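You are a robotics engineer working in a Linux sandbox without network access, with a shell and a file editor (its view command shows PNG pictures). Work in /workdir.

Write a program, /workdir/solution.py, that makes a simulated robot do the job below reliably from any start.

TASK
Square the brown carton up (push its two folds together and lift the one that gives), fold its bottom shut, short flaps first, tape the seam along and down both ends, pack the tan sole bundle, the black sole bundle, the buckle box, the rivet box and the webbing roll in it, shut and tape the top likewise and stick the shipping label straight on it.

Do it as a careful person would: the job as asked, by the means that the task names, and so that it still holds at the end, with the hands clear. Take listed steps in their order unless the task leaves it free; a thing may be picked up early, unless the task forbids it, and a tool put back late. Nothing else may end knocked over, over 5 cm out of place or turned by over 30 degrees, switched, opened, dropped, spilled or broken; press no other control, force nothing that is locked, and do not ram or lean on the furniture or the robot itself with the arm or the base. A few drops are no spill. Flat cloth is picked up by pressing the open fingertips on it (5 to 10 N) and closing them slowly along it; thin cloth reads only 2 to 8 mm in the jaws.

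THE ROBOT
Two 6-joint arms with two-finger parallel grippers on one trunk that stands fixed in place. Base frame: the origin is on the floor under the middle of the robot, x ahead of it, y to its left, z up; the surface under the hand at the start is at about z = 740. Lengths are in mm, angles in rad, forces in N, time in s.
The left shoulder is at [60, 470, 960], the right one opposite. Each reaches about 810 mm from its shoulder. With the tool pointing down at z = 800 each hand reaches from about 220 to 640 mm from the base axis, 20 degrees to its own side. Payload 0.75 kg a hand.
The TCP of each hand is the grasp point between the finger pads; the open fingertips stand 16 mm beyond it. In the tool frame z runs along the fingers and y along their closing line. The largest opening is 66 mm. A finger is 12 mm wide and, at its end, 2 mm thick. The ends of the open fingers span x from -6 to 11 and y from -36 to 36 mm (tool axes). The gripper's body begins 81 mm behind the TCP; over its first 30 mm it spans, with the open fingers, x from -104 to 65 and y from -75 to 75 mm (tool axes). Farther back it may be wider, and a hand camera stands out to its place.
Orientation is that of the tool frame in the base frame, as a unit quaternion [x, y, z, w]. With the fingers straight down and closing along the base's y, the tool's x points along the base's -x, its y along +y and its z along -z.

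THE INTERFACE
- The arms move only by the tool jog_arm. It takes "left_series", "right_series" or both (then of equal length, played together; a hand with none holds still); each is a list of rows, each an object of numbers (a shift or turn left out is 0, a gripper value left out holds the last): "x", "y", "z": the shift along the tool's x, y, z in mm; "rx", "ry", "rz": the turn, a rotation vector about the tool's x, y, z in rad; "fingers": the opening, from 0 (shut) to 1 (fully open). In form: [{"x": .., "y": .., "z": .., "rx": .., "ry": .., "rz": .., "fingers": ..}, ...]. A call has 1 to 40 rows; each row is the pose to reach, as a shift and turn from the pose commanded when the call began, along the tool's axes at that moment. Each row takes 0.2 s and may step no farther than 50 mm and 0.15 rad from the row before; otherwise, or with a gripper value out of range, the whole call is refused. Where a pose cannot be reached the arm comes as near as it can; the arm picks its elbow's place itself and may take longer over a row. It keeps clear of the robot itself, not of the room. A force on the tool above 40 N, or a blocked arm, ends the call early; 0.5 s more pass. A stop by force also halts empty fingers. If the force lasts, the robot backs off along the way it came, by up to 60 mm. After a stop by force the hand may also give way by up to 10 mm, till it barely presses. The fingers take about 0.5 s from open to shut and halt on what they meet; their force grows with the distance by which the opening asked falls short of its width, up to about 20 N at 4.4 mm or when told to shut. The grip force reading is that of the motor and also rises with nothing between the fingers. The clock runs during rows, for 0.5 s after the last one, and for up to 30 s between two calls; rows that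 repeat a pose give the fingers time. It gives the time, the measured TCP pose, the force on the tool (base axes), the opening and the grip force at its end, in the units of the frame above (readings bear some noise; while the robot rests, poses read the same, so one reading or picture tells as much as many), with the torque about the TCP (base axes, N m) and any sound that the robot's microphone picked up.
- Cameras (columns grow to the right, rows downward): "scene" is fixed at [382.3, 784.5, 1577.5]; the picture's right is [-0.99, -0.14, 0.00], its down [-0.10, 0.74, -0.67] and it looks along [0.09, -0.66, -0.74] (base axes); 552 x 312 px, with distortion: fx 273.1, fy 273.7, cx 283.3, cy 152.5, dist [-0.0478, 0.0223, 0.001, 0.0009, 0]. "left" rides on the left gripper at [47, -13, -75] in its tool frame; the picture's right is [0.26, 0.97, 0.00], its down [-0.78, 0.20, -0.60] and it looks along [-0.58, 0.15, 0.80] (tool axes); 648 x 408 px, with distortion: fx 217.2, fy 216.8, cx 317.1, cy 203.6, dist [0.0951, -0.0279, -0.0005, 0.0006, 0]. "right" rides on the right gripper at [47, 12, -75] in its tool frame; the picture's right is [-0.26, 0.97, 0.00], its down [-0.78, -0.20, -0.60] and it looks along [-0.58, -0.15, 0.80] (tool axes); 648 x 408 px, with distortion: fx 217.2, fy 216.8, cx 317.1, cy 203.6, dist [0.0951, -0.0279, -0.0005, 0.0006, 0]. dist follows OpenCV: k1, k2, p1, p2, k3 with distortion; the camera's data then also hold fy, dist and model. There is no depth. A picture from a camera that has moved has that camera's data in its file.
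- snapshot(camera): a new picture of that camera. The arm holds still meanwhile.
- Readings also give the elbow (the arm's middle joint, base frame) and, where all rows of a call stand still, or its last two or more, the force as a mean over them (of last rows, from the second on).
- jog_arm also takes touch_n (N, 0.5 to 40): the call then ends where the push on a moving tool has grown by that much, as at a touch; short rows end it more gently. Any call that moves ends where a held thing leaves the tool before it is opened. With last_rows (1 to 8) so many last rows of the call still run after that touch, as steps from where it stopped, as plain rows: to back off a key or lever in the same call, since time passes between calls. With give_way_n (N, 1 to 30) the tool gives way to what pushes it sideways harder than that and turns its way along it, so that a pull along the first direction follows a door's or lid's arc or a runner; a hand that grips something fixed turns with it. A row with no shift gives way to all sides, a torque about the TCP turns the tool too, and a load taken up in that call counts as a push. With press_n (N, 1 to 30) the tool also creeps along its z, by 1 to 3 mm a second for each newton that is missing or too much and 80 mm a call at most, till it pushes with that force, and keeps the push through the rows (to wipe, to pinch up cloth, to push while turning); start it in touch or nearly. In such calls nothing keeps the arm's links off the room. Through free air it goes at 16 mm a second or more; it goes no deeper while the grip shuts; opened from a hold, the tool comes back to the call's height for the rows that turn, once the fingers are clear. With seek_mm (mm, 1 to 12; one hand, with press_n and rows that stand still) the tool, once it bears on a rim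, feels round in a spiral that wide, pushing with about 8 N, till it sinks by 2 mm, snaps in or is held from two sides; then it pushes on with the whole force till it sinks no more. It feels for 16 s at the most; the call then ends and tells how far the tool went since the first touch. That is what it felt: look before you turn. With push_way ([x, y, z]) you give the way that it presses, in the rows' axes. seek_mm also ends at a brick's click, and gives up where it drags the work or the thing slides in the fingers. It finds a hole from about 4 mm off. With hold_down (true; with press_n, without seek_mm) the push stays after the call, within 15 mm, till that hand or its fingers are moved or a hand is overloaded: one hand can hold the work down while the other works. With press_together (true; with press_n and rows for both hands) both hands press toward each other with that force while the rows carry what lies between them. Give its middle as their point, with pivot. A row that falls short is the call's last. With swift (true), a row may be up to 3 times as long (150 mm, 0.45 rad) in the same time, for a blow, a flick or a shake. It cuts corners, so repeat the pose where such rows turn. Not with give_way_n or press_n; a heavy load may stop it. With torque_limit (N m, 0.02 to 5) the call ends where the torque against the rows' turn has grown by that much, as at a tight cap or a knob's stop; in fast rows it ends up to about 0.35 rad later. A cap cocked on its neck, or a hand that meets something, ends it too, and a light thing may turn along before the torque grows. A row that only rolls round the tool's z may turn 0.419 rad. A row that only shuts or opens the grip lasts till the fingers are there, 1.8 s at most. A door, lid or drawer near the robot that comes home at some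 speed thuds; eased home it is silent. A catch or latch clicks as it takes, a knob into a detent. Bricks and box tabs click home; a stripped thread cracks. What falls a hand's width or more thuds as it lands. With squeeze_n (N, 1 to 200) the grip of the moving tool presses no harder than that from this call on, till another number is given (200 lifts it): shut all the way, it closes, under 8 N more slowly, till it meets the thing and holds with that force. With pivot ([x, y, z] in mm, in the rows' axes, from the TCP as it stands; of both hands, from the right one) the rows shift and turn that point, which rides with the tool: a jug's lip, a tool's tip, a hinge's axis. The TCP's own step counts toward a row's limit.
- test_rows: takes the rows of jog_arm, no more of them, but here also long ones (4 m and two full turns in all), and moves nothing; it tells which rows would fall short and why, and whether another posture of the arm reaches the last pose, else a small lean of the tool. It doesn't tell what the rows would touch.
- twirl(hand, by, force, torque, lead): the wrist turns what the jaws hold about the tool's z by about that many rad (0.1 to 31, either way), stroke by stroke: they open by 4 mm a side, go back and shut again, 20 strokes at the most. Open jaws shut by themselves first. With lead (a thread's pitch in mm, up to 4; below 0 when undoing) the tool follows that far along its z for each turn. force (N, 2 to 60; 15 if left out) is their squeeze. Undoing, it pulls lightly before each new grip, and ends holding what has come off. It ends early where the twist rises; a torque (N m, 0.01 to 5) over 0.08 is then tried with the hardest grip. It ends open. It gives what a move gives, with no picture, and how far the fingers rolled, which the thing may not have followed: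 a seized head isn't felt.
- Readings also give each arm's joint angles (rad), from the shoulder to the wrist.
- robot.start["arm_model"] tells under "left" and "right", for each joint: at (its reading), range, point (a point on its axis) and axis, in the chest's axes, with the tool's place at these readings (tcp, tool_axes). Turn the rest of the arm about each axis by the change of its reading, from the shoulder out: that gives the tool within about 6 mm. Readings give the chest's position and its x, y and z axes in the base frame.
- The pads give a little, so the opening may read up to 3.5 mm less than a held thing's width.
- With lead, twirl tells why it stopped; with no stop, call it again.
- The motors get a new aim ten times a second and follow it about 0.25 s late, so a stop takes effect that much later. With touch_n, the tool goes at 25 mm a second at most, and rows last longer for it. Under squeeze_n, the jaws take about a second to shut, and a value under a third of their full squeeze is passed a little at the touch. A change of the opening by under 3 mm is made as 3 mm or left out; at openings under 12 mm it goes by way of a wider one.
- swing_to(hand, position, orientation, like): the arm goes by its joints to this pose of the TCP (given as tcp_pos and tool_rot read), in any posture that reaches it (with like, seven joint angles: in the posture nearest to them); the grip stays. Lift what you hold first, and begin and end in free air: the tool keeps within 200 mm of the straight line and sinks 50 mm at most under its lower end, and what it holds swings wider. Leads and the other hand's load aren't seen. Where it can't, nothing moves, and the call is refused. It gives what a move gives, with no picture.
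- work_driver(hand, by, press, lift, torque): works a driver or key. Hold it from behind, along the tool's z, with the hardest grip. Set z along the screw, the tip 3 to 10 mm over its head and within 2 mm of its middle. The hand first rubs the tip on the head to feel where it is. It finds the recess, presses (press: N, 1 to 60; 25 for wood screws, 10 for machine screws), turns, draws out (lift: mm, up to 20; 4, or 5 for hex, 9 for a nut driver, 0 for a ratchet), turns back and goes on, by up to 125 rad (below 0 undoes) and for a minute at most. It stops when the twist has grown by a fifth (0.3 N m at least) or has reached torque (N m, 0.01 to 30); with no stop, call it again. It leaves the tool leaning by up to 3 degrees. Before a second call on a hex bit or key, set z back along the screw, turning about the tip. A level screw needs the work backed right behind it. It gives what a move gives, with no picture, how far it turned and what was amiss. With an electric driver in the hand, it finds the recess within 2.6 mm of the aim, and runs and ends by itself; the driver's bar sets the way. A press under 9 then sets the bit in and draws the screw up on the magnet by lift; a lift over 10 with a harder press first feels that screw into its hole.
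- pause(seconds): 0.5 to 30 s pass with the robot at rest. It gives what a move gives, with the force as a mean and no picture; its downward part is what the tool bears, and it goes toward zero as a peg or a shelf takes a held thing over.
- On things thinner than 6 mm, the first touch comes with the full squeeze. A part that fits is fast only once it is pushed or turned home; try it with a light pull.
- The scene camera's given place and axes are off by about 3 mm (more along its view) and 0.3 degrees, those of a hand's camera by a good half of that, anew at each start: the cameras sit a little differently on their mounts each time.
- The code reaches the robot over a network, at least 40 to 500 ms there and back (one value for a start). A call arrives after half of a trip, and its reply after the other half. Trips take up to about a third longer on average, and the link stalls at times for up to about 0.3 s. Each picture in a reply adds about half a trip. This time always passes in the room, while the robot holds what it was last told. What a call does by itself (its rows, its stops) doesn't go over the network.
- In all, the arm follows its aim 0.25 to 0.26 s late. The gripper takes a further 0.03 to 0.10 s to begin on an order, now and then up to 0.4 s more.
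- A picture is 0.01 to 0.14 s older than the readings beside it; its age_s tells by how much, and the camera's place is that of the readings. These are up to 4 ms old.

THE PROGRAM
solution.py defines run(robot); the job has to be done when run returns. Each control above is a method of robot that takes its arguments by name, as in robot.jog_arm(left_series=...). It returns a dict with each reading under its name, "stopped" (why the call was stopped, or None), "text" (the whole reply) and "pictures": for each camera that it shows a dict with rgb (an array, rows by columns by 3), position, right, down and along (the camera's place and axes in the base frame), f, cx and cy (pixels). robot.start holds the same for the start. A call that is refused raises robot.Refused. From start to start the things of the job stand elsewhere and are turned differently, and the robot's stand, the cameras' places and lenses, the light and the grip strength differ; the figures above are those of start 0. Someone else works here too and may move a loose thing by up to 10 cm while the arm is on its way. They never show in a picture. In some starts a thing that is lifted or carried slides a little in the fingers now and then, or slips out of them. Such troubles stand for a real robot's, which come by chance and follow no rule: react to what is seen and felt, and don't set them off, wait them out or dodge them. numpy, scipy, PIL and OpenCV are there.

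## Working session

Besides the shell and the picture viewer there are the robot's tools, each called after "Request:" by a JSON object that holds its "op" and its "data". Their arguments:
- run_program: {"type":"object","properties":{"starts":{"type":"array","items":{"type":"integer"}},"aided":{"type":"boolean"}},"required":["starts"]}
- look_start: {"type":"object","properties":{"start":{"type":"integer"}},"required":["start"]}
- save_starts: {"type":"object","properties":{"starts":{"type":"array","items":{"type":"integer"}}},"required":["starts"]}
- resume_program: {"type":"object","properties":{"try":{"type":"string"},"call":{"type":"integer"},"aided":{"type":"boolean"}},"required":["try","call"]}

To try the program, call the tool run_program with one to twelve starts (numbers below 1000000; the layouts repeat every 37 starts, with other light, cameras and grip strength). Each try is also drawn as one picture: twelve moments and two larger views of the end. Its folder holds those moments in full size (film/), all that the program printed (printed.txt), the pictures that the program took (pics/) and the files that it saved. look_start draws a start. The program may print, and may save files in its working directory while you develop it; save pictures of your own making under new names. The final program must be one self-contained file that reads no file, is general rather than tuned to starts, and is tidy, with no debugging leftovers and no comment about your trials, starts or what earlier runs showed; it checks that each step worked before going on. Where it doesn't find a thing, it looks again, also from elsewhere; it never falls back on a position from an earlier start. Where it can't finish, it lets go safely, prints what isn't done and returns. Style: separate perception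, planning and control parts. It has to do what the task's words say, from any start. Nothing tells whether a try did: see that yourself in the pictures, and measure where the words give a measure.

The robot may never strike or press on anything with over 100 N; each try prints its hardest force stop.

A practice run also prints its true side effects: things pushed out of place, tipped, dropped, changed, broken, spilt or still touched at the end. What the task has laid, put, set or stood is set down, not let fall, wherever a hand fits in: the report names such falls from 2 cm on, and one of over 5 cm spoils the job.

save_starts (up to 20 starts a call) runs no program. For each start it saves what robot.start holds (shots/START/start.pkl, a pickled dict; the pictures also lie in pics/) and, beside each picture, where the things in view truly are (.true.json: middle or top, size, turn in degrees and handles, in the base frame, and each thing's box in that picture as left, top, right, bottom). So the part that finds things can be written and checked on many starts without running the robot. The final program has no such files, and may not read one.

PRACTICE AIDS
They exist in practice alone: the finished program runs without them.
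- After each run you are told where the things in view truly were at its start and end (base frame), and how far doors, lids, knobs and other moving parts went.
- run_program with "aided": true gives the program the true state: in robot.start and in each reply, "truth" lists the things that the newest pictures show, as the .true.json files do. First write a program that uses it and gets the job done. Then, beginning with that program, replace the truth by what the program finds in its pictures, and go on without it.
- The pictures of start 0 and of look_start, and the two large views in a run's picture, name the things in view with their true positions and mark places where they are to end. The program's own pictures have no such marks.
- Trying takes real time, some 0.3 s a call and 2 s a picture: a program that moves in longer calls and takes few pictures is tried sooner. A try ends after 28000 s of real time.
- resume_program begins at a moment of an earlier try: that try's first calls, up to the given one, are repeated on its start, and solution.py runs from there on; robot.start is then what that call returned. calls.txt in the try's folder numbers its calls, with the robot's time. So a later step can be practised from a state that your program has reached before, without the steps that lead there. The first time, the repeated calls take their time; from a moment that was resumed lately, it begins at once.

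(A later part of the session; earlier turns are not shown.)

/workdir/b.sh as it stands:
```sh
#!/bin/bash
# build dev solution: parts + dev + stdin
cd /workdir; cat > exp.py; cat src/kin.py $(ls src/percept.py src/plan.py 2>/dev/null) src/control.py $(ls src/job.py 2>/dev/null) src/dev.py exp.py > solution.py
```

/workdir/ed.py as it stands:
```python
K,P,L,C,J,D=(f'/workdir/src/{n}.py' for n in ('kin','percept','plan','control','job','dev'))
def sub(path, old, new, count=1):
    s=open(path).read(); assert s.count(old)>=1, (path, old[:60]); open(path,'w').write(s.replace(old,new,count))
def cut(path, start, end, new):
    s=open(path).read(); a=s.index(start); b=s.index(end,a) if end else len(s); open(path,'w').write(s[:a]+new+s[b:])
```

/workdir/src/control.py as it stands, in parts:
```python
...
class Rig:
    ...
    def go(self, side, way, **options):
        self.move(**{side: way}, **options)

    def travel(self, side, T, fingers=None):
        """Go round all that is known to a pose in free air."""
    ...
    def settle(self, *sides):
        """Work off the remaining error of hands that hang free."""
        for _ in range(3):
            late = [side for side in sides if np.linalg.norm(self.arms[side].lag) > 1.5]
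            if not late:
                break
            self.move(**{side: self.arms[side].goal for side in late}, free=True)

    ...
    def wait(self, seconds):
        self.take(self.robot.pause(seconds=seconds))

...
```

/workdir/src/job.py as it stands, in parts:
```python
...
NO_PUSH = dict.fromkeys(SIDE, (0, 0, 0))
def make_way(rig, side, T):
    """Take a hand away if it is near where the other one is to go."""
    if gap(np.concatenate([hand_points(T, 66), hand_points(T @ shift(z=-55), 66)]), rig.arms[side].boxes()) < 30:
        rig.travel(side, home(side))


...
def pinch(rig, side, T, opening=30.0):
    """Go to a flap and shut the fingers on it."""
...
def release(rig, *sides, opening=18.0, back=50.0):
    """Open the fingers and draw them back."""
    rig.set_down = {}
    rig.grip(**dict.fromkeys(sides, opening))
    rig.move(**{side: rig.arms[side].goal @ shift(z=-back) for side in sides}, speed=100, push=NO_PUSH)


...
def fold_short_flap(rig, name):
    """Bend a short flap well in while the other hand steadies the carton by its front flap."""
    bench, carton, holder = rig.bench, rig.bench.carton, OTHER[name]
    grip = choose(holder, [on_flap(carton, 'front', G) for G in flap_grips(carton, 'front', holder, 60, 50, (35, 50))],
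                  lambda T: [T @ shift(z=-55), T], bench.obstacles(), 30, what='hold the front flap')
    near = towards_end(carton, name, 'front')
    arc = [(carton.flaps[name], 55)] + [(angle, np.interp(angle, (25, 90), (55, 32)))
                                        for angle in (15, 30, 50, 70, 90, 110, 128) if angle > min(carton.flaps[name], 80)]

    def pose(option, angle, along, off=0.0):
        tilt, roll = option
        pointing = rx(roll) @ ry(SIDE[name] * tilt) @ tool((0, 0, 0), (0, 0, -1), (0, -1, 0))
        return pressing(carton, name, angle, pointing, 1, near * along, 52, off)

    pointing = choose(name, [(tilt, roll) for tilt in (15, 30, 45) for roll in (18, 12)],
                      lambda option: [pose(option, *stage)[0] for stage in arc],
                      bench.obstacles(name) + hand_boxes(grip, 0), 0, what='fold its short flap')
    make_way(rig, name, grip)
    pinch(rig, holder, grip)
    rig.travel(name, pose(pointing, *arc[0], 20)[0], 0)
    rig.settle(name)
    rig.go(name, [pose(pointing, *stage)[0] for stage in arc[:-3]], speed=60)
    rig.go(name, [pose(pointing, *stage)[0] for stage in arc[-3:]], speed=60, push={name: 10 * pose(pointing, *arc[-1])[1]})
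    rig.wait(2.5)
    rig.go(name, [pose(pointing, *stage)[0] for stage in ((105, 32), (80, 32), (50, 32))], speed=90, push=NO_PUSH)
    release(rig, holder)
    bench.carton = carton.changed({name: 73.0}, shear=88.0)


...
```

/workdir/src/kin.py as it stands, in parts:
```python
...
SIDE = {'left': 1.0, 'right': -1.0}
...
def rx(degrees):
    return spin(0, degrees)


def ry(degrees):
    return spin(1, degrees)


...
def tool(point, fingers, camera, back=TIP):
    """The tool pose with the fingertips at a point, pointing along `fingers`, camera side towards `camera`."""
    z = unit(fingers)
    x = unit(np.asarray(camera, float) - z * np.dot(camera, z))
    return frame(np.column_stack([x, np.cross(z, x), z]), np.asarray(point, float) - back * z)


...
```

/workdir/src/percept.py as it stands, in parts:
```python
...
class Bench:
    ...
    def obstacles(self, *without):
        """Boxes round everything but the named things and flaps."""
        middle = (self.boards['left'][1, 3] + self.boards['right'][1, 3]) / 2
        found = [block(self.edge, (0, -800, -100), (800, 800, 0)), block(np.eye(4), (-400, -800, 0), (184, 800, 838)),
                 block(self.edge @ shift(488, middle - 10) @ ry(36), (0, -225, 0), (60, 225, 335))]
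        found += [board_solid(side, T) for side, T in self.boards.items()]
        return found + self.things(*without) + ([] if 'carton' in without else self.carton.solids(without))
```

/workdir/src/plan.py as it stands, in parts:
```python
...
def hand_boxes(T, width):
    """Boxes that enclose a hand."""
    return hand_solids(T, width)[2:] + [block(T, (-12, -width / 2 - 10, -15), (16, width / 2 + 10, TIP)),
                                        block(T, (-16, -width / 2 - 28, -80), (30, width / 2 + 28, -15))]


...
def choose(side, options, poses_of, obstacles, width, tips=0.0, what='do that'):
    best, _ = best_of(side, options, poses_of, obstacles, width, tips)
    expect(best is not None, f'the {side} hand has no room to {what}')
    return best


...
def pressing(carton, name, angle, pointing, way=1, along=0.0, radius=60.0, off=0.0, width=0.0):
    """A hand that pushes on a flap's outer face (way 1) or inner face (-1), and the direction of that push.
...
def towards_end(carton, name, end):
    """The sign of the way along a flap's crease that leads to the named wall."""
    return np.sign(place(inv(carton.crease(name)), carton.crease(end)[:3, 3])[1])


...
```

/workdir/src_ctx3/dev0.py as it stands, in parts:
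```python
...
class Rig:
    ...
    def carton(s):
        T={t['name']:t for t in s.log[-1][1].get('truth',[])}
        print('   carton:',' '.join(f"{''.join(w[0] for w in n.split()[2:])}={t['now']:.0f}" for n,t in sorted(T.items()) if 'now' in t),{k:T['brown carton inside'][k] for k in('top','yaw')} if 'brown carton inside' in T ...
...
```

```bash
cd /workdir && sed -n 1,60p src/percept.py; grep -n "^class Carton" -A175 src/percept.py | head -230
```

```text
# ======================================================================
# Perception: box models fitted to outlines in the pictures
# ======================================================================

TABLE_Z = 740.0
TABLE_COLOUR = vec(134, 172, 139)
CELL = 5.0
GRID = np.dstack(np.meshgrid(np.arange(100, 900, CELL), np.arange(-760, 760, CELL), indexing='ij'))
WORK_AREA = (np.abs(GRID[..., 0] - 490) < 240) & (np.abs(GRID[..., 1]) < 620)
CUBE = np.array([[x, y, z] for x in (0, 1) for y in (0, 1) for z in (0, 1)], float)
CUBE_EDGES = [(a, b) for a in range(8) for b in range(a) if np.abs(CUBE[a] - CUBE[b]).sum() == 1]


def block(T, low, high):
    """The eight corners of a box that spans from low to high in the frame T."""
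    return place(T, np.asarray(low) + CUBE * (np.asarray(high) - np.asarray(low)))


def disc(T, radius):
    """Points round a circle in the xy plane of the frame T."""
    angles = np.arange(0, 360, 18)
    return place(T, radius * np.column_stack([cos(angles), sin(angles), 0 * angles]))


def edges_of(solids):
    """The edges of some boxes and discs, as pairs of indices into their joined corners."""
    firsts = np.cumsum([0] + [len(solid) for solid in solids])
    return np.array([(first + a, first + b) for first, solid in zip(firsts, solids)
                     for a, b in (CUBE_EDGES if len(solid) == 8 else zip(range(len(solid)), np.roll(range(len(solid)), 1)))])


def thinned(points, cell):
    return points[np.unique(np.round(points / cell), axis=0, return_index=True)[1]]


def ramp(value, low, high):
    return np.clip((value - low) / (high - low), 0, 1)


def finger_solids(T, width):
    """The two fingers of a gripper at the tool pose T."""
    solids = []
    for sign in (1, -1):
        section = [(-6, 11, 0, 2, TIP), (-16, 22, 0, 24, -42), (-16, 30, 0, 28, -62), (-16, 30, 0, 28, -72)]
        solids.append(place(T, [(x, sign * (width / 2 + y), z)
                                for x0, x1, y0, y1, z in section for x in (x0, x1) for y in (y0, y1)]))
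    return solids


def hand_solids(T, width):
    """Fingers, rail, both cameras and motor housing."""
    return finger_solids(T, width) + [block(T, (-25, -76, -112), (25, 76, -80)), block(T, (25, -35, -125), (66, 35, -72)),
                                      block(T, (-105, -30, -152), (-25, 30, -92)), block(T, (-32, -38, -205), (32, 38, -112))]


def limb_solids(side, q):
    upper, fore, wrist, _ = chain(side, q)
    return [block(upper, (-75, -50, -60), (45, 50, UPPER_ARM + 35)), block(fore, (-32, -48, -35), (32, 48, FOREARM + 30)),
614:class Carton:
615-    """The carton standing on the table, on its open lower flaps or on its shut ones.
616-
617-    The yaw is the heading of its long walls towards the left end; `flaps` are the angles of the upper flaps."""
618-
619-    def __init__(self, x, y, yaw, shear=90.0, legs=True, flaps=None):
620-        self.x, self.y, self.yaw, self.shear, self.legs = x, y, yaw, shear, legs
621-        self.flaps = {**dict.fromkeys(WALLS, 0.0), **(flaps or {})}
622-        self.rim = level(x, y, yaw, TABLE_Z + HEIGHT + (FLAP if legs else CARD / 2))
623-        self.frame = self.rim @ shift(z=-HEIGHT / 2) @ rz(-90) @ ry(90) @ shift(*-tube_middle(shear))
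624-
625-    @property
626-    def middle(self):
627-        return place(self.frame, tube_middle(self.shear))
628-
629-    def near(self, other, distance, turn):
630-        return np.linalg.norm((self.middle - other.middle)[:2]) < distance and abs(wrap(self.yaw - other.yaw)) < turn
631-
632-    def changed(self, flaps=None, **others):
633-        now = {name: getattr(self, name) for name in ('x', 'y', 'yaw', 'shear', 'legs')}
634-        return type(self)(**{**now, **others}, flaps={**self.flaps, **(flaps or {})})
635-
636-    def placed(self, x, y, yaw):
637-        """The same carton with its middle at another place."""
638-        swung = self.changed(x=0, y=0, yaw=yaw)
639-        return swung.changed(x=x - swung.middle[0], y=y - swung.middle[1])
640-
641-    def crease(self, name):
642-        return self.frame @ crease(self.shear, 'bottom', name)
643-
644-    def solids(self, without=()):
645-        """Walls, flaps and floor, but for the named upper flaps."""
646-        angles = {('bottom', name): angle for name, angle in self.flaps.items()}
647-        floor = [block(self.rim, (-LENGTH / 2, -WIDTH / 2, -HEIGHT), (LENGTH / 2, WIDTH / 2, 1 - HEIGHT))] * (not self.legs)
648-        return floor + [place(self.frame, plate) for key, plate in carton_plates(self.shear, angles).items()
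649-                        if not (key[0] == 'bottom' and key[1] in without or key[0] == 'top' and not self.legs)]
650-
651-
652-class Tube(Carton):
653-    """The carton lying on its front wall, flat or opened; x, y and yaw are those of that wall."""
654-
655-    def __init__(self, *place_and_shape, **named):
656-        super().__init__(*place_and_shape, **named)
657-        self.frame = level(self.x, self.y, self.yaw)
658-
659-
660-def silhouette(view, solids):
661-    mask = np.zeros(view.shape, np.uint8)
662-    for solid in solids:
663-        view.paint(mask, solid, 1)
664-    return (mask > 0) & (view.hidden == 0)
665-
666-
667-def search_carton(views, carton):
668-    """The carton moved to where its corners and edges best keep within the card colour of all views."""
669-    corners = np.concatenate(carton.changed(x=0, y=0, yaw=0).solids())
670-    points = thinned(np.concatenate([along_edges(corners, pairs, np.full(len(pairs), share))
671-                                     for pairs in [edges_of(np.split(corners, len(corners) // 8))] for share in (0, 0.5, 1)]), 25.0)
672-    points += (points.mean(axis=0) - points) * 0.04
673-    shifts = patch((0, 0), 144, 12.0).reshape(-1, 2)
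674-
675-    def best(turn):
676-        spots = place(level(carton.x, carton.y, carton.yaw + turn, 0), points) + np.pad(shifts, ((0, 0), (0, 1)))[:, None]
677-        score = -np.linalg.norm(shifts, axis=1) / 2000 - abs(turn) / 1500
678-        for view in views:
679-            pixels, ahead = view.project(spots.reshape(-1, 3))
680-            pixels = np.where(ahead[:, None], pixels, -50).reshape(len(shifts), -1, 2)
681-            score += np.where(view.sample(view.hidden, pixels, 1) > 0, 0.7, view.sample(view.colour('card'), pixels)).mean(axis=1)
682-        return score.max(), turn, *shifts[score.argmax()]
683-
684-    _, turn, dx, dy = max(best(turn) for turn in range(-88, 89, 8))
685-    return carton.changed(x=carton.x + dx, y=carton.y + dy, yaw=carton.yaw + turn)
686-
687-
688-def card_area(views, solids):
689-    """The area within the outlines of some solids that shows card, less the area that does not, in square mm."""
690-    middle = np.mean(solids, axis=(0, 1))
691-    return sum((2 * view.colour('card')[silhouette(view, solids)] - 1).sum()
692-               * (np.linalg.norm(view.pose[:3, 3] - middle) / view.lens[0, 0]) ** 2 for view in views)
693-
694-
695-def search_shape(views, carton):
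696-    """The lying tube's shear, or the standing carton's flap angles, that fill the card colour best."""
697-    if isinstance(carton, Tube):
698-        return max((carton.changed(shear=shear) for shear in (carton.shear, 2, *range(10, 131, 10))),
699-                   key=lambda tube: card_area(views, tube.solids()) - 40 * abs(tube.shear - carton.shear))
700-    for name, expected in carton.flaps.items():
701-        carton = max((carton.changed({name: angle}) for angle in (expected, *range(-60, 91, 10))),
702-                     key=lambda bent: card_area(views, bent.solids()) - 40 * abs(bent.flaps[name] - expected))
703-    return carton
704-
705-
706-def fit_carton(views, carton, reaches):
707-    """The carton fitted to the views from a near guess, and the share of its outline that agrees."""
708-    def shaped(p):
709-        return carton.changed({name: carton.flaps[name] + change for name, change in zip(WALLS, p[4:])},
710-                              x=carton.x + p[0], y=carton.y + p[1], yaw=carton.yaw + p[2], shear=carton.shear + p[3])
711-
712-    spread = vec(15, 15, 8, 0.1 if carton.shear < 5 else 6, *[0.1 if isinstance(carton, Tube) else 6] * 4)
713-    p, tally = fit(views, lambda p: [('card', shaped(p).solids())], np.zeros(8), spread, reaches)
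714-    looked, agreed = tally.sum(axis=(0, 1))
715-    return shaped(p), agreed / (looked + 10)
716-
717-
718-def find_carton(views, expected):
719-    """Where and how the carton stands, and how well that agrees with the views."""
720-    def guesses():
721-        yield expected
722-        others = [expected.changed(dict.fromkeys(LONG, angle)) for angle in (50.0, 0.0)] + [expected.changed(shear=62.0)]
723-        for shape in [expected] + others * (not isinstance(expected, Tube)):
724-            found = search_carton(views, shape)
725-            yield from (found.changed(yaw=found.yaw + turn) for turn in (0, 7, -7))
726-
727-    best = (expected, 0.0)
728-    for guess in guesses():
729-        shaped = search_shape(views, fit_carton(views, guess, (16, 10, 6))[0])
730-        best = max(best, fit_carton(views, shaped, (10, 6, 4, 3)), key=lambda found: found[1])
731-        if best[1] > 0.73:
732-            break
733-    return best
734-
735-
736-def lies_in(view, carton, name):
737-    """Whether the colour of one of the goods shows inside the open carton."""
738-    colour, _, size, height = MARKS[name]
739-    inside = np.dstack(np.meshgrid(np.arange(-104, 105, 3.0), np.arange(-75, 76, 3.0), 0, indexing='ij'))
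740-    votes = evidence([view], colour, TABLE_Z + 20 + height, place(carton.rim, inside)[..., :2])
741-    return 9 * np.sum(votes > 0.2) > 0.12 * np.prod(size)
742-
743-
744-def card_share(view, carton):
745-    """The share of the carton's visible outline area that shows card; 1 if too little of it is in view."""
746-    shown = view.colour('card')[silhouette(view, carton.solids())]
747-    return shown.mean() if len(shown) > 1500 else 1.0
748-
749-
750-def tape_contrasts(views, carton):
751-    """Up the right end, along the seam and down the left end: how much more orange the middle is than the sides."""
752-    end = LENGTH / 2 + CARD
753-    stations = ([(shift(-end, 0, -down) @ ry(-90)) for down in (30, 12)] + [shift(along) for along in range(-100, 101, 20)]
754-                + [(shift(end, 0, -down) @ ry(90)) for down in (12, 30)])
755-    across = np.array([[(x, sign * y, 0) for x in (-4, 0, 4) for y in ys for sign in (1, -1)] for ys in ((8, 14), (36, 44))])
756-    found = np.full(len(stations), np.nan)
757-    for k, station in enumerate(stations):
758-        T = carton.rim @ station
759-        for view in views:
760-            pixels = view.project(place(T, across.reshape(-1, 3)))[0].reshape(2, -1, 2)
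761-            if unit(view.pose[:3, 3] - T[:3, 3]) @ T[:3, 2] > 0.25 and not view.sample(view.hidden, pixels, 1).any():
762-                middle, sides = np.median(view.sample(view.r - view.b, pixels), axis=1)
763-                found[k] = np.fmax(found[k], middle - sides)
764-    return found
765-
766-
767-class Bench:
768-    """Where the things on the table are.
769-
770-    `places` has the poses of the loose things that lie about, `taken` those from which things were picked up,
771-    and `packed` those of the packed goods in the rim's frame."""
772-
773-    def __init__(self, found):
774-        self.edge, self.boards = found['edge'], {side: found[side] for side in SIDE}
775-        self.places = {name: found[name] for name in BELONGS['left'] + BELONGS['right'] if name in found}
776-        self.packed, self.taken, self.feeder = {}, {}, found.get('label')
777-        self.carton = self.last_seen = Tube(*place(found['flat'], (0, WIDTH / 2, 0))[:2], heading(found['flat']), 2.0)
778-        self.views = self.seen_at = None
779-
780-    def grounded(self, name, T):
781-        """The pose of one of the goods at the height of what it lies on."""
782-        if name not in GOODS:
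783-            return T
784-        on_board = within(np.r_[self.boards['right'][:2, 3], heading(self.boards['right'])], BOARD_SIZES['right'], T[:2, 3])
785-        return level(*T[:2, 3], heading(T), BOARD_Z if on_board else TABLE_Z)
786-
787-    def things(self, *without):
788-        """Boxes round the goods, the gun, the label and its feeder, but for the named ones."""
789-        poses = {**self.places, **{name: self.carton.rim @ T for name, T in self.packed.items()}}
```

```bash
cd /workdir && python - <<'E'
from ed import *
cut(J,"    near = towards_end(carton, name, 'front')\n","    release(rig, holder)\n",'''    near, start = towards_end(carton, name, 'front'), carton.flaps[name]
    strokes = [(np.maximum(angles, start), force) for angles, force in (((start, 15, 30), 4), ((50, 70), 6), ((90, 110, 128), 10))]

    def pose(option, angle, off=0.0):
        """While the push is still sideways it is given high up and close to the front wall, or it would shear the tube."""
        tilt, roll = option
        pointing = rx(roll) @ ry(SIDE[name] * tilt) @ tool((0, 0, 0), (0, 0, -1), (0, -1, 0))
        along, radius = np.interp(angle, (50, 100), (56, 32)), np.interp(angle, (50, 90), (64, 52))
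        return pressing(carton, name, angle, pointing, 1, near * along, radius, off)

    pointing = choose(name, [(tilt, roll) for tilt in (15, 30, 45) for roll in (18, 12)],
                      lambda option: [pose(option, angle)[0] for angles, _ in strokes for angle in angles],
                      bench.obstacles(name) + hand_boxes(grip, 0), 0, what='fold its short flap')
    make_way(rig, name, grip)
    pinch(rig, holder, grip)
    rig.travel(name, pose(pointing, start, 20)[0], 0)
    rig.settle(name)
    for angles, force in strokes:
        rig.go(name, [pose(pointing, angle)[0] for angle in angles], speed=60, push={name: force * pose(pointing, angles[-1])[1]})
    rig.wait(2.5)
    rig.go(name, [pose(pointing, angle, off)[0] for angle, off in ((105, 0), (80, 0), (70, 15))], speed=90, push=NO_PUSH)
''')
E
ls runs/085_start166/mark_* runs/085_start221/mark_* | tr '\n' ' ' | sed 's/runs.085_start//g'; cat mockall.sh
```

```text
166/mark_103.pkl 166/mark_123.pkl 166/mark_145.pkl 166/mark_155.pkl 166/mark_176.pkl 166/mark_196.pkl 166/mark_217.pkl 166/mark_227.pkl 166/mark_249.pkl 166/mark_268.pkl 166/mark_289.pkl 166/mark_299.pkl 166/mark_32.pkl 166/mark_320.pkl 166/mark_342.pkl 166/mark_362.pkl 166/mark_61.pkl 166/mark_end.pkl 166/mark_s0.pkl 166/mark_s1.pkl 166/mark_s2.pkl 221/mark_103.pkl 221/mark_123.pkl 221/mark_135.pkl 221/mark_147.pkl 221/mark_167.pkl 221/mark_190.pkl 221/mark_213.pkl 221/mark_259.pkl 221/mark_278.pkl 221/mark_300.pkl 221/mark_305.pkl 221/mark_32.pkl 221/mark_321.pkl 221/mark_369.pkl 221/mark_374.pkl 221/mark_389.pkl 221/mark_442.pkl 221/mark_458.pkl 221/mark_480.pkl 221/mark_501.pkl 221/mark_512.pkl 221/mark_526.pkl 221/mark_538.pkl 221/mark_552.pkl 221/mark_556.pkl 221/mark_577.pkl 221/mark_591.pkl 221/mark_604.pkl 221/mark_616.pkl 221/mark_62.pkl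 221/mark_628.pkl 221/mark_646.pkl 221/mark_669.pkl 221/mark_694.pkl 221/mark_719.pkl 221/mark_767.pkl 221/mark_785.pkl 221/mark_826.pkl 221/mark_831.pkl 221/mark_847.pkl 221/mark_866.pkl 221/mark_922.pkl 221/mark_936.pkl 221/mark_947.pkl 221/mark_964.pkl 221/mark_end.pkl 221/mark_s0.pkl 221/mark_s1.pkl 221/mark_s10.pkl 221/mark_s11.pkl 221/mark_s12.pkl 221/mark_s13.pkl 221/mark_s2.pkl 221/mark_s3.pkl 221/mark_s4.pkl 221/mark_s5.pkl 221/mark_s6.pkl 221/mark_s7.pkl 221/mark_s8.pkl 221/mark_s9.pkl #!/bin/bash
# mockall.sh [starts...]
S="${@:-$(seq 0 36)}"
export OMP_NUM_THREADS=1 OPENBLAS_NUM_THREADS=1
echo $S | tr ' ' '\n' | xargs -P 2 -I{} sh -c 'python3 mock.py $FLAGS {} > /tmp/mock_{}.txt 2>&1'
for s in $S; do cat /tmp/mock_$s.txt | cut -c1-170 | tr '\n' '|' | sed 's/  */ /g' | cut -c1-420; echo; done
```

```bash
cd /workdir && ./b.sh <<'E'
AID=False
E
timeout 560 ./mockall.sh 18 9 6 22 35 0 13 27 2>&1 | cut -c1-250
```

```text
[18] 500 finished| calls 502 sim 1188s cpu 41s|

[9] 513 finished| calls 515 sim 1213s cpu 38s shift_flat/l/gun:-2 shift_flat/r/tan s:1 open_tube/l/gun:-0 open_tube/r/tan s:2|

[6] 519 finished| calls 521 sim 1217s cpu 32s open_tube/r/tan s:2|

[22] 514 finished| calls 516 sim 1221s cpu 32s open_tube/l/gun:3|

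[35] 512 finished| calls 514 sim 1199s cpu 32s shift_flat/l/gun:3 shift_flat/r/tan s:3 open_tube/l/gun:2 open_tube/r/tan s:-3|

[0] 501 finished| calls 503 sim 1195s cpu 30s|

[13] 514 finished| calls 516 sim 1205s cpu 28s open_tube/l/gun:3|

[27] 501 finished| calls 503 sim 1188s cpu 28s|
```

Request:
{"op": "run_program", "data": {"starts": [166,221,212,183,222,223,224,225,226,229,232,233], "aided": true}}

```text
start 166: the program ran to its end; ended at 1375 s after 680 calls; force stops 0; side effects: none; picture: runs/086_start166/film.png
truly, at the start (base frame, mm): tan sole bundle middle [514.0, -185.0, 768.0], turned -93.0 degrees; brown carton inside top [461.0, 152.0, 823.0], turned -100.0 degrees; black sole bundle middle [504.0, -274.0, 768.0], turned -93.0 degrees; buckle box middle [669.0, -194.0, 767.0], turned -100.0 degrees; rivet box middle [661.0, -272.0, 765.0], turned -100.0 degrees; webbing roll middle [637.0, -353.0, 761.0], turned -96.0 degrees; shipping label middle [625.0, 510.0, 824.0], turned -90.0 degrees; brown carton left bottom flap middle [423.0, 189.0, 748.0], turned to 0.0 degrees (shut 90.0, open 0.0); brown carton front bottom flap middle [415.0, 160.0, 742.0], turned to 0.0 degrees (shut 90.0, open 0.0); brown carton left wall middle [510.0, 175.0, 748.0], turned to 2.0 degrees (shut 90.0, open 0.0); brown carton back bottom flap middle [387.0, 3.0, 751.0], turned to 0.0 degrees (shut 90.0, open 0.0); brown carton back wall middle [477.0, -13.0, 751.0], turned to 178.0 degrees (shut 90.0, open 0.0); brown carton left top flap middle [596.0, 160.0, 748.0], turned to 0.0 degrees (shut 90.0, open 0.0); brown carton front top flap middle [595.0, 129.0, 742.0], turned to 0.0 degrees (shut 90.0, open 0.0); brown carton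 back top flap middle [567.0, -28.0, 751.0], turned to 0.0 degrees (shut 90.0, open 0.0); red tape gun middle [553.0, 361.0, 778.0], turned 0.0 degrees
truly, at the end (base frame, mm): brown carton middle [479.0, -55.0, 792.0], turned -127.0 degrees; tan sole bundle middle [451.0, 48.0, 767.0], turned 55.0 degrees; webbing roll middle [433.0, -19.0, 792.0], turned -134.0 degrees; shipping label middle [625.0, 510.0, 824.0], turned -90.0 degrees; brown carton right top flap middle [371.0, -63.0, 844.0], turned to 83.9 degrees (shut 90.0, open 0.0); red tape gun middle [559.0, 358.0, 778.0], turned 0.0 degrees; brown carton right wall middle [346.0, -95.0, 793.0], turned to 90.1 degrees (shut 90.0, open 0.0); brown carton back top flap middle [363.0, 32.0, 880.0], turned to 26.9 degrees (shut 90.0, open 0.0); tape and label board middle [560.0, 435.0, 744.0], turned -90.0 degrees; brown carton front top flap middle [469.0, -48.0, 882.0], turned to 17.8 degrees (shut 90.0, open 0.0); sample board middle [571.0, -267.0, 744.0], turned -96.0 degrees; brown carton left top flap middle [457.0, 51.0, 843.0], turned to 84.6 degrees (shut 90.0, open 0.0); brown carton left wall middle [481.0, 83.0, 793.0], turned to 90.1 degrees (shut 90.0, open 0.0); brown carton back wall middle [348.0, 43.0, 793.0], turned to 89.9 degrees (shut 90.0, open 0.0)
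truly, parts that move: brown carton left bottom flap turns from 90 (shut) to 0 (open) degrees: 0 at the start, 0 to 131.7 on the way, 89.7 at the end; brown carton front bottom flap turns from 90 (shut) to 0 (open) degrees: 0 at the start, 0 to 90.3 on the way, 90 at the end; brown carton left wall turns from 90 (shut) to 0 (open) degrees: 2 at the start, 2 to 135 on the way, 90.1 at the end; brown carton back bottom flap turns from 90 (shut) to 0 (open) degrees: 0 at the start, -6.3 to 90.3 on the way, 90 at the end; brown carton back wall turns from 90 (shut) to 0 (open) degrees: 178 at the start, 45 to 178 on the way, 89.9 at the end; brown carton left top flap turns from 90 (shut) to 0 (open) degrees: 0 at the start, 0 to 134.6 on the way, 84.6 at the end; brown carton front top flap turns from 90 (shut) to 0 (open) degrees: 0 at the start, -71.1 to 49 on the way, 17.8 at the end; brown carton back top flap turns from 90 (shut) to 0 (open) degrees: 0 at the start, -79.8 to 61.8 on the way, 26.9 at the end
643 Trouble: the long flaps do not stay folded
653 Trouble: the hands have no room to fold the long flaps
663 Trouble: the hands have no room to fold the long flaps
673 Trouble: the hands have no room to fold the long flaps
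678 GAVE UP shutting the top

start 221: the program ran to its end; ended at 1487 s after 782 calls; force stops 0; side effects: none; picture: runs/086_start221/film.png
truly, at the start (base frame, mm): tan sole bundle middle [426.0, -234.0, 768.0], turned -79.0 degrees; brown carton inside top [395.0, 100.0, 823.0], turned -90.0 degrees; black sole bundle middle [439.0, -323.0, 768.0], turned -79.0 degrees; buckle box middle [579.0, -205.0, 767.0], turned -86.0 degrees; rivet box middle [590.0, -282.0, 765.0], turned -86.0 degrees; webbing roll middle [587.0, -366.0, 761.0], turned -82.0 degrees; shipping label middle [542.0, 454.0, 824.0], turned -95.0 degrees; brown carton left bottom flap middle [353.0, 130.0, 748.0], turned to 0.0 degrees (shut 90.0, open 0.0); brown carton left wall middle [440.0, 130.0, 748.0], turned to 2.0 degrees (shut 90.0, open 0.0); brown carton front bottom flap middle [349.0, 100.0, 742.0], turned to 0.0 degrees (shut 90.0, open 0.0); red tape gun middle [457.0, 312.0, 778.0], turned -5.0 degrees; brown carton left top flap middle [527.0, 130.0, 748.0], turned to 0.0 degrees (shut 90.0, open 0.0); brown carton front top flap middle [531.0, 100.0, 742.0], turned to 0.0 degrees (shut 90.0, open 0.0); tape and label board middle [470.0, 385.0, 744.0], turned -95.0 degrees; brown carton back bottom flap middle [349.0, -60.0, 751.0], turned to 0.0 degrees (shut 90.0, open 0.0); brown carton back wall middle [440.0, -60.0, 751.0], turned to 178.0 degrees (shut 90.0, open 0.0)
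truly, at the end (base frame, mm): brown carton middle [449.0, -75.0, 792.0], turned -135.0 degrees; shipping label middle [363.0, 11.0, 845.0], turned -48.0 degrees; red tape gun middle [462.0, 316.0, 778.0], turned -4.0 degrees; tape and label board middle [470.0, 385.0, 744.0], turned -95.0 degrees; sample board middle [501.0, -300.0, 744.0], turned -82.0 degrees; label feeder middle [568.0, 452.0, 786.0], turned -95.0 degrees; brown carton right top flap middle [340.0, -67.0, 839.0], turned to 90.0 degrees (shut 90.0, open 0.0); brown carton right wall middle [311.0, -96.0, 792.0], turned to 88.9 degrees (shut 90.0, open 0.0); brown carton front top flap middle [421.0, -46.0, 843.0], turned to 90.3 degrees (shut 90.0, open 0.0); brown carton left top flap middle [442.0, 32.0, 839.0], turned to 90.0 degrees (shut 90.0, open 0.0); brown carton back top flap middle [361.0, 11.0, 843.0], turned to 90.2 degrees (shut 90.0, open 0.0); brown carton back wall middle [332.0, 40.0, 792.0], turned to 91.1 degrees (shut 90.0, open 0.0); brown carton left wall middle [470.0, 61.0, 792.0], turned to 88.9 degrees (shut 90.0, open 0.0)
truly, parts that move: brown carton left bottom flap turns from 90 (shut) to 0 (open) degrees: 0 at the start, 0 to 133.3 on the way, 89.7 at the end; brown carton left wall turns from 90 (shut) to 0 (open) degrees: 2 at the start, 2 to 135 on the way, 88.9 at the end; brown carton front bottom flap turns from 90 (shut) to 0 (open) degrees: 0 at the start, -1.7 to 90.3 on the way, 90.1 at the end; brown carton left top flap turns from 90 (shut) to 0 (open) degrees: 0 at the start, 0 to 135.7 on the way, 90 at the end; brown carton front top flap turns from 90 (shut) to 0 (open) degrees: 0 at the start, -75.3 to 90.3 on the way, 90.3 at the end; brown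 carton back bottom flap turns from 90 (shut) to 0 (open) degrees: 0 at the start, -5.7 to 90.3 on the way, 90 at the end; brown carton back wall turns from 90 (shut) to 0 (open) degrees: 178 at the start, 45 to 178 on the way, 91.1 at the end; brown carton right bottom flap turns from 90 (shut) to 0 (open) degrees: -0 at the start, -0 to 140.3 on the way, 89.7 at the end
780 finished

start 212: the program ran to its end; ended at 1365 s after 709 calls; force stops 0; side effects: none; picture: runs/086_start212/film.png
truly, at the start (base frame, mm): brown carton middle [471.0, 93.0, 742.0], turned -93.0 degrees; tan sole bundle middle [479.0, -243.0, 768.0], turned -95.0 degrees; brown carton inside top [427.0, 95.0, 823.0], turned -93.0 degrees; black sole bundle middle [466.0, -332.0, 768.0], turned -95.0 degrees; buckle box middle [633.0, -257.0, 767.0], turned -102.0 degrees; rivet box middle [622.0, -334.0, 765.0], turned -102.0 degrees; webbing roll middle [596.0, -414.0, 761.0], turned -98.0 degrees; shipping label middle [595.0, 449.0, 824.0], turned -96.0 degrees; brown carton left bottom flap middle [386.0, 128.0, 748.0], turned to 0.0 degrees (shut 90.0, open 0.0); brown carton front bottom flap middle [380.0, 98.0, 742.0], turned to 0.0 degrees (shut 90.0, open 0.0); sample board middle [533.0, -327.0, 744.0], turned -98.0 degrees; brown carton left wall middle [473.0, 123.0, 748.0], turned to 2.0 degrees (shut 90.0, open 0.0); brown carton right wall middle [462.0, -97.0, 745.0], turned to 2.0 degrees (shut 90.0, open 0.0); brown carton right bottom flap middle [375.0, -92.0, 745.0], turned to -0.0 degrees (shut 90.0, open 0.0); brown carton back bottom flap middle [372.0, -62.0, 751.0], turned to 0.0 degrees (shut 90.0, open 0.0); brown carton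 back wall middle [463.0, -67.0, 751.0], turned to 178.0 degrees (shut 90.0, open 0.0)
truly, at the end (base frame, mm): brown carton middle [445.0, -72.0, 792.0], turned -134.0 degrees; webbing roll middle [404.0, -28.0, 792.0], turned -141.0 degrees; shipping label middle [595.0, 449.0, 824.0], turned -96.0 degrees; red tape gun middle [318.0, 254.0, 782.0], turned -7.0 degrees; tape and label board middle [523.0, 381.0, 744.0], turned -96.0 degrees; sample board middle [532.0, -327.0, 744.0], turned -98.0 degrees; brown carton right top flap middle [337.0, -67.0, 841.0], turned to 87.2 degrees (shut 90.0, open 0.0); brown carton right wall middle [309.0, -96.0, 792.0], turned to 90.0 degrees (shut 90.0, open 0.0); brown carton front top flap middle [423.0, -50.0, 869.0], turned to 50.3 degrees (shut 90.0, open 0.0); brown carton back top flap middle [350.0, 20.0, 869.0], turned to 50.5 degrees (shut 90.0, open 0.0); label feeder middle [621.0, 447.0, 786.0], turned -96.0 degrees; brown carton left top flap middle [435.0, 36.0, 841.0], turned to 87.2 degrees (shut 90.0, open 0.0); brown carton back wall middle [327.0, 41.0, 793.0], turned to 90.0 degrees (shut 90.0, open 0.0); brown carton left wall middle [463.0, 66.0, 792.0], turned to 90.0 degrees (shut 90.0, open 0.0)
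truly, parts that move: brown carton left bottom flap turns from 90 (shut) to 0 (open) degrees: 0 at the start, 0 to 135.1 on the way, 89.7 at the end; brown carton front bottom flap turns from 90 (shut) to 0 (open) degrees: 0 at the start, -0.5 to 90.3 on the way, 90 at the end; brown carton left wall turns from 90 (shut) to 0 (open) degrees: 2 at the start, 2 to 135 on the way, 90 at the end; brown carton right wall turns from 90 (shut) to 0 (open) degrees: 2 at the start, 2 to 92.3 on the way, 90 at the end; brown carton right bottom flap turns from 90 (shut) to 0 (open) degrees: -0 at the start, -0.1 to 137.6 on the way, 89.7 at the end; brown carton back bottom flap turns from 90 (shut) to 0 (open) degrees: 0 at the start, -7.1 to 90.3 on the way, 90.1 at the end; brown carton back wall turns from 90 (shut) to 0 (open) degrees: 178 at the start, 45 to 178 on the way, 90 at the end; brown carton left top flap turns from 90 (shut) to 0 (open) degrees: 0 at the start, 0 to 134.6 on the way, 87.2 at the end
623 Trouble: a move was stopped: stopped in row 28 (left hand): the held thing left the tool; the commanded pose is now the measured one
650 Trouble: the gun is not to be seen
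676 Trouble: the gun is not to be seen
702 Trouble: the gun is not to be seen
707 GAVE UP taping the top

start 183: the program ran to its end; ended at 1337 s after 744 calls; force stops 0; side effects: none; picture: runs/086_start183/film.png
truly, at the start (base frame, mm): tan sole bundle middle [405.0, -327.0, 768.0], turned -85.0 degrees; brown carton inside top [443.0, 19.0, 823.0], turned -96.0 degrees; black sole bundle middle [408.0, -417.0, 768.0], turned -85.0 degrees; buckle box middle [560.0, -315.0, 767.0], turned -92.0 degrees; rivet box middle [562.0, -393.0, 765.0], turned -92.0 degrees; webbing roll middle [549.0, -476.0, 761.0], turned -88.0 degrees; shipping label middle [525.0, 360.0, 824.0], turned -90.0 degrees; brown carton left bottom flap middle [403.0, 53.0, 748.0], turned to 0.0 degrees (shut 90.0, open 0.0); brown carton front bottom flap middle [396.0, 24.0, 742.0], turned to 0.0 degrees (shut 90.0, open 0.0); brown carton left wall middle [490.0, 44.0, 748.0], turned to 2.0 degrees (shut 90.0, open 0.0); red tape gun middle [453.0, 211.0, 778.0], turned 0.0 degrees; brown carton back bottom flap middle [379.0, -135.0, 751.0], turned to 0.0 degrees (shut 90.0, open 0.0); brown carton back wall middle [469.0, -145.0, 751.0], turned to 178.0 degrees (shut 90.0, open 0.0); brown carton left top flap middle [577.0, 34.0, 748.0], turned to 0.0 degrees (shut 90.0, open 0.0); tape and label board middle [460.0, 285.0, 744.0], turned -90.0 degrees; brown carton front top flap middle [578.0, 4.0, 742.0], turned to 0.0 degrees (shut 90.0, open 0.0)
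truly, at the end (base frame, mm): brown carton middle [447.0, -97.0, 792.0], turned -130.0 degrees; shipping label middle [356.0, -22.0, 845.0], turned -43.0 degrees; sample board middle [472.0, -400.0, 744.0], turned -88.0 degrees; tape and label board middle [460.0, 285.0, 744.0], turned -90.0 degrees; label feeder middle [551.0, 360.0, 786.0], turned -90.0 degrees; brown carton right top flap middle [339.0, -99.0, 839.0], turned to 90.0 degrees (shut 90.0, open 0.0); red tape gun middle [459.0, 211.0, 778.0], turned 0.0 degrees; brown carton right wall middle [312.0, -130.0, 792.0], turned to 90.0 degrees (shut 90.0, open 0.0); brown carton front top flap middle [415.0, -71.0, 843.0], turned to 90.3 degrees (shut 90.0, open 0.0); brown carton back top flap middle [352.0, -18.0, 843.0], turned to 90.2 degrees (shut 90.0, open 0.0); brown carton left top flap middle [429.0, 11.0, 839.0], turned to 90.0 degrees (shut 90.0, open 0.0); brown carton left wall middle [455.0, 42.0, 792.0], turned to 90.0 degrees (shut 90.0, open 0.0)
truly, parts that move: brown carton left bottom flap turns from 90 (shut) to 0 (open) degrees: 0 at the start, 0 to 135.7 on the way, 89.7 at the end; brown carton front bottom flap turns from 90 (shut) to 0 (open) degrees: 0 at the start, -0.2 to 90.3 on the way, 90.1 at the end; brown carton left wall turns from 90 (shut) to 0 (open) degrees: 2 at the start, 2 to 135 on the way, 90 at the end; brown carton back bottom flap turns from 90 (shut) to 0 (open) degrees: 0 at the start, -6 to 90.3 on the way, 90 at the end; brown carton back wall turns from 90 (shut) to 0 (open) degrees: 178 at the start, 45 to 178 on the way, 90 at the end; brown carton left top flap turns from 90 (shut) to 0 (open) degrees: 0 at the start, 0 to 134.7 on the way,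 90 at the end; brown carton front top flap turns from 90 (shut) to 0 (open) degrees: 0 at the start, -76.3 to 90.3 on the way, 90.3 at the end; brown carton back top flap turns from 90 (shut) to 0 (open) degrees: 0 at the start, -80.6 to 90.3 on the way, 90.2 at the end
742 finished

start 222: the program ran to its end; ended at 1585 s after 820 calls; force stops 0; side effects: none; picture: runs/086_start222/film.png
truly, at the start (base frame, mm): brown carton middle [406.0, 147.0, 742.0], turned -94.0 degrees; tan sole bundle middle [566.0, -374.0, 768.0], turned 83.0 degrees; brown carton inside top [362.0, 150.0, 823.0], turned -94.0 degrees; black sole bundle middle [581.0, -285.0, 768.0], turned 83.0 degrees; buckle box middle [412.0, -356.0, 767.0], turned 76.0 degrees; rivet box middle [425.0, -279.0, 765.0], turned 76.0 degrees; webbing roll middle [453.0, -199.0, 761.0], turned 80.0 degrees; shipping label middle [532.0, 503.0, 824.0], turned -92.0 degrees; brown carton left wall middle [408.0, 177.0, 748.0], turned to 2.0 degrees (shut 90.0, open 0.0); brown carton left bottom flap middle [321.0, 183.0, 748.0], turned to 0.0 degrees (shut 90.0, open 0.0); brown carton front bottom flap middle [315.0, 154.0, 742.0], turned to 0.0 degrees (shut 90.0, open 0.0); brown carton left top flap middle [495.0, 172.0, 748.0], turned to 0.0 degrees (shut 90.0, open 0.0); brown carton front top flap middle [497.0, 141.0, 742.0], turned to 0.0 degrees (shut 90.0, open 0.0); red tape gun middle [455.0, 357.0, 778.0], turned -2.0 degrees; brown carton back wall middle [395.0, -12.0, 751.0], turned to 178.0 degrees (shut 90.0, open 0.0); brown carton back bottom flap middle [304.0, -6.0, 751.0], turned to 0.0 degrees (shut 90.0, open 0.0)
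truly, at the end (base frame, mm): brown carton middle [443.0, -74.0, 792.0], turned -128.0 degrees; shipping label middle [347.0, -4.0, 845.0], turned -42.0 degrees; red tape gun middle [467.0, 363.0, 778.0], turned -1.0 degrees; tape and label board middle [464.0, 431.0, 744.0], turned -92.0 degrees; brown carton right top flap middle [335.0, -79.0, 839.0], turned to 90.0 degrees (shut 90.0, open 0.0); label feeder middle [559.0, 502.0, 786.0], turned -92.0 degrees; sample board middle [515.0, -290.0, 744.0], turned 80.0 degrees; brown carton right wall middle [309.0, -110.0, 792.0], turned to 90.0 degrees (shut 90.0, open 0.0); brown carton front top flap middle [411.0, -49.0, 843.0], turned to 90.3 degrees (shut 90.0, open 0.0); brown carton left top flap middle [423.0, 33.0, 839.0], turned to 90.0 degrees (shut 90.0, open 0.0); brown carton left wall middle [448.0, 65.0, 792.0], turned to 90.0 degrees (shut 90.0, open 0.0); brown carton back top flap middle [347.0, 3.0, 843.0], turned to 90.2 degrees (shut 90.0, open 0.0); brown carton back wall middle [315.0, 28.0, 792.0], turned to 90.0 degrees (shut 90.0, open 0.0)
truly, parts that move: brown carton left wall turns from 90 (shut) to 0 (open) degrees: 2 at the start, 2 to 135 on the way, 90 at the end; brown carton left bottom flap turns from 90 (shut) to 0 (open) degrees: 0 at the start, 0 to 136.6 on the way, 89.7 at the end; brown carton front bottom flap turns from 90 (shut) to 0 (open) degrees: 0 at the start, -0.6 to 90.3 on the way, 90 at the end; brown carton left top flap turns from 90 (shut) to 0 (open) degrees: 0 at the start, 0 to 134.2 on the way, 90 at the end; brown carton front top flap turns from 90 (shut) to 0 (open) degrees: 0 at the start, -74.1 to 90.3 on the way, 90.3 at the end; brown carton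 back wall turns from 90 (shut) to 0 (open) degrees: 178 at the start, 45 to 178 on the way, 90 at the end; brown carton back bottom flap turns from 90 (shut) to 0 (open) degrees: 0 at the start, -9.5 to 90.3 on the way, 90 at the end; brown carton right wall turns from 90 (shut) to 0 (open) degrees: 2 at the start, 2 to 92.3 on the way, 90 at the end
497 Trouble: the fingers have missed the rivet box
818 finished

start 223: the program ran to its end; ended at 1200 s after 690 calls; force stops 0; side effects: none; picture: runs/086_start223/film.png
truly, at the start (base frame, mm): tan sole bundle middle [405.0, -250.0, 768.0], turned -87.0 degrees; brown carton inside top [395.0, 100.0, 823.0], turned -90.0 degrees; black sole bundle middle [405.0, -340.0, 768.0], turned -87.0 degrees; buckle box middle [560.0, -242.0, 767.0], turned -94.0 degrees; rivet box middle [560.0, -320.0, 765.0], turned -94.0 degrees; webbing roll middle [545.0, -403.0, 761.0], turned -90.0 degrees; shipping label middle [525.0, 460.0, 824.0], turned -90.0 degrees; brown carton left bottom flap middle [353.0, 130.0, 748.0], turned to 0.0 degrees (shut 90.0, open 0.0); brown carton front bottom flap middle [349.0, 100.0, 742.0], turned to 0.0 degrees (shut 90.0, open 0.0); brown carton left wall middle [440.0, 130.0, 748.0], turned to 2.0 degrees (shut 90.0, open 0.0); brown carton back bottom flap middle [349.0, -60.0, 751.0], turned to 0.0 degrees (shut 90.0, open 0.0); brown carton back wall middle [440.0, -60.0, 751.0], turned to 178.0 degrees (shut 90.0, open 0.0); brown carton left top flap middle [527.0, 130.0, 748.0], turned to 0.0 degrees (shut 90.0, open 0.0); brown carton front top flap middle [531.0, 100.0, 742.0], turned to 0.0 degrees (shut 90.0, open 0.0); red tape gun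 middle [454.0, 310.0, 778.0], turned 0.0 degrees; brown carton back top flap middle [531.0, -60.0, 751.0], turned to 0.0 degrees (shut 90.0, open 0.0)
truly, at the end (base frame, mm): brown carton middle [445.0, -74.0, 792.0], turned -126.0 degrees; shipping label middle [345.0, -4.0, 845.0], turned -39.0 degrees; red tape gun middle [460.0, 310.0, 778.0], turned 0.0 degrees; tape and label board middle [460.0, 385.0, 744.0], turned -90.0 degrees; sample board middle [470.0, -325.0, 744.0], turned -90.0 degrees; label feeder middle [551.0, 460.0, 786.0], turned -90.0 degrees; brown carton right top flap middle [337.0, -84.0, 839.0], turned to 90.0 degrees (shut 90.0, open 0.0); brown carton right wall middle [313.0, -117.0, 792.0], turned to 90.0 degrees (shut 90.0, open 0.0); brown carton front top flap middle [412.0, -50.0, 843.0], turned to 90.3 degrees (shut 90.0, open 0.0); brown carton left top flap middle [420.0, 32.0, 839.0], turned to 90.0 degrees (shut 90.0, open 0.0); brown carton left wall middle [444.0, 65.0, 792.0], turned to 90.0 degrees (shut 90.0, open 0.0); brown carton back top flap middle [345.0, -2.0, 843.0], turned to 90.2 degrees (shut 90.0, open 0.0)
truly, parts that move: brown carton left bottom flap turns from 90 (shut) to 0 (open) degrees: 0 at the start, -1.1 to 134.6 on the way, 89.7 at the end; brown carton front bottom flap turns from 90 (shut) to 0 (open) degrees: 0 at the start, -1 to 90.3 on the way, 90.1 at the end; brown carton left wall turns from 90 (shut) to 0 (open) degrees: 2 at the start, 2 to 135 on the way, 90 at the end; brown carton back bottom flap turns from 90 (shut) to 0 (open) degrees: 0 at the start, -5.3 to 90.3 on the way, 90 at the end; brown carton back wall turns from 90 (shut) to 0 (open) degrees: 178 at the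 start, 45 to 178 on the way, 90 at the end; brown carton left top flap turns from 90 (shut) to 0 (open) degrees: 0 at the start, 0 to 135.1 on the way, 90 at the end; brown carton front top flap turns from 90 (shut) to 0 (open) degrees: 0 at the start, -76.3 to 90.3 on the way, 90.3 at the end; brown carton back top flap turns from 90 (shut) to 0 (open) degrees: 0 at the start, -77.6 to 90.3 on the way, 90.2 at the end
688 finished

start 224: the program ran to its end; ended at 1589 s after 794 calls; force stops 0; side effects: none; picture: runs/086_start224/film.png
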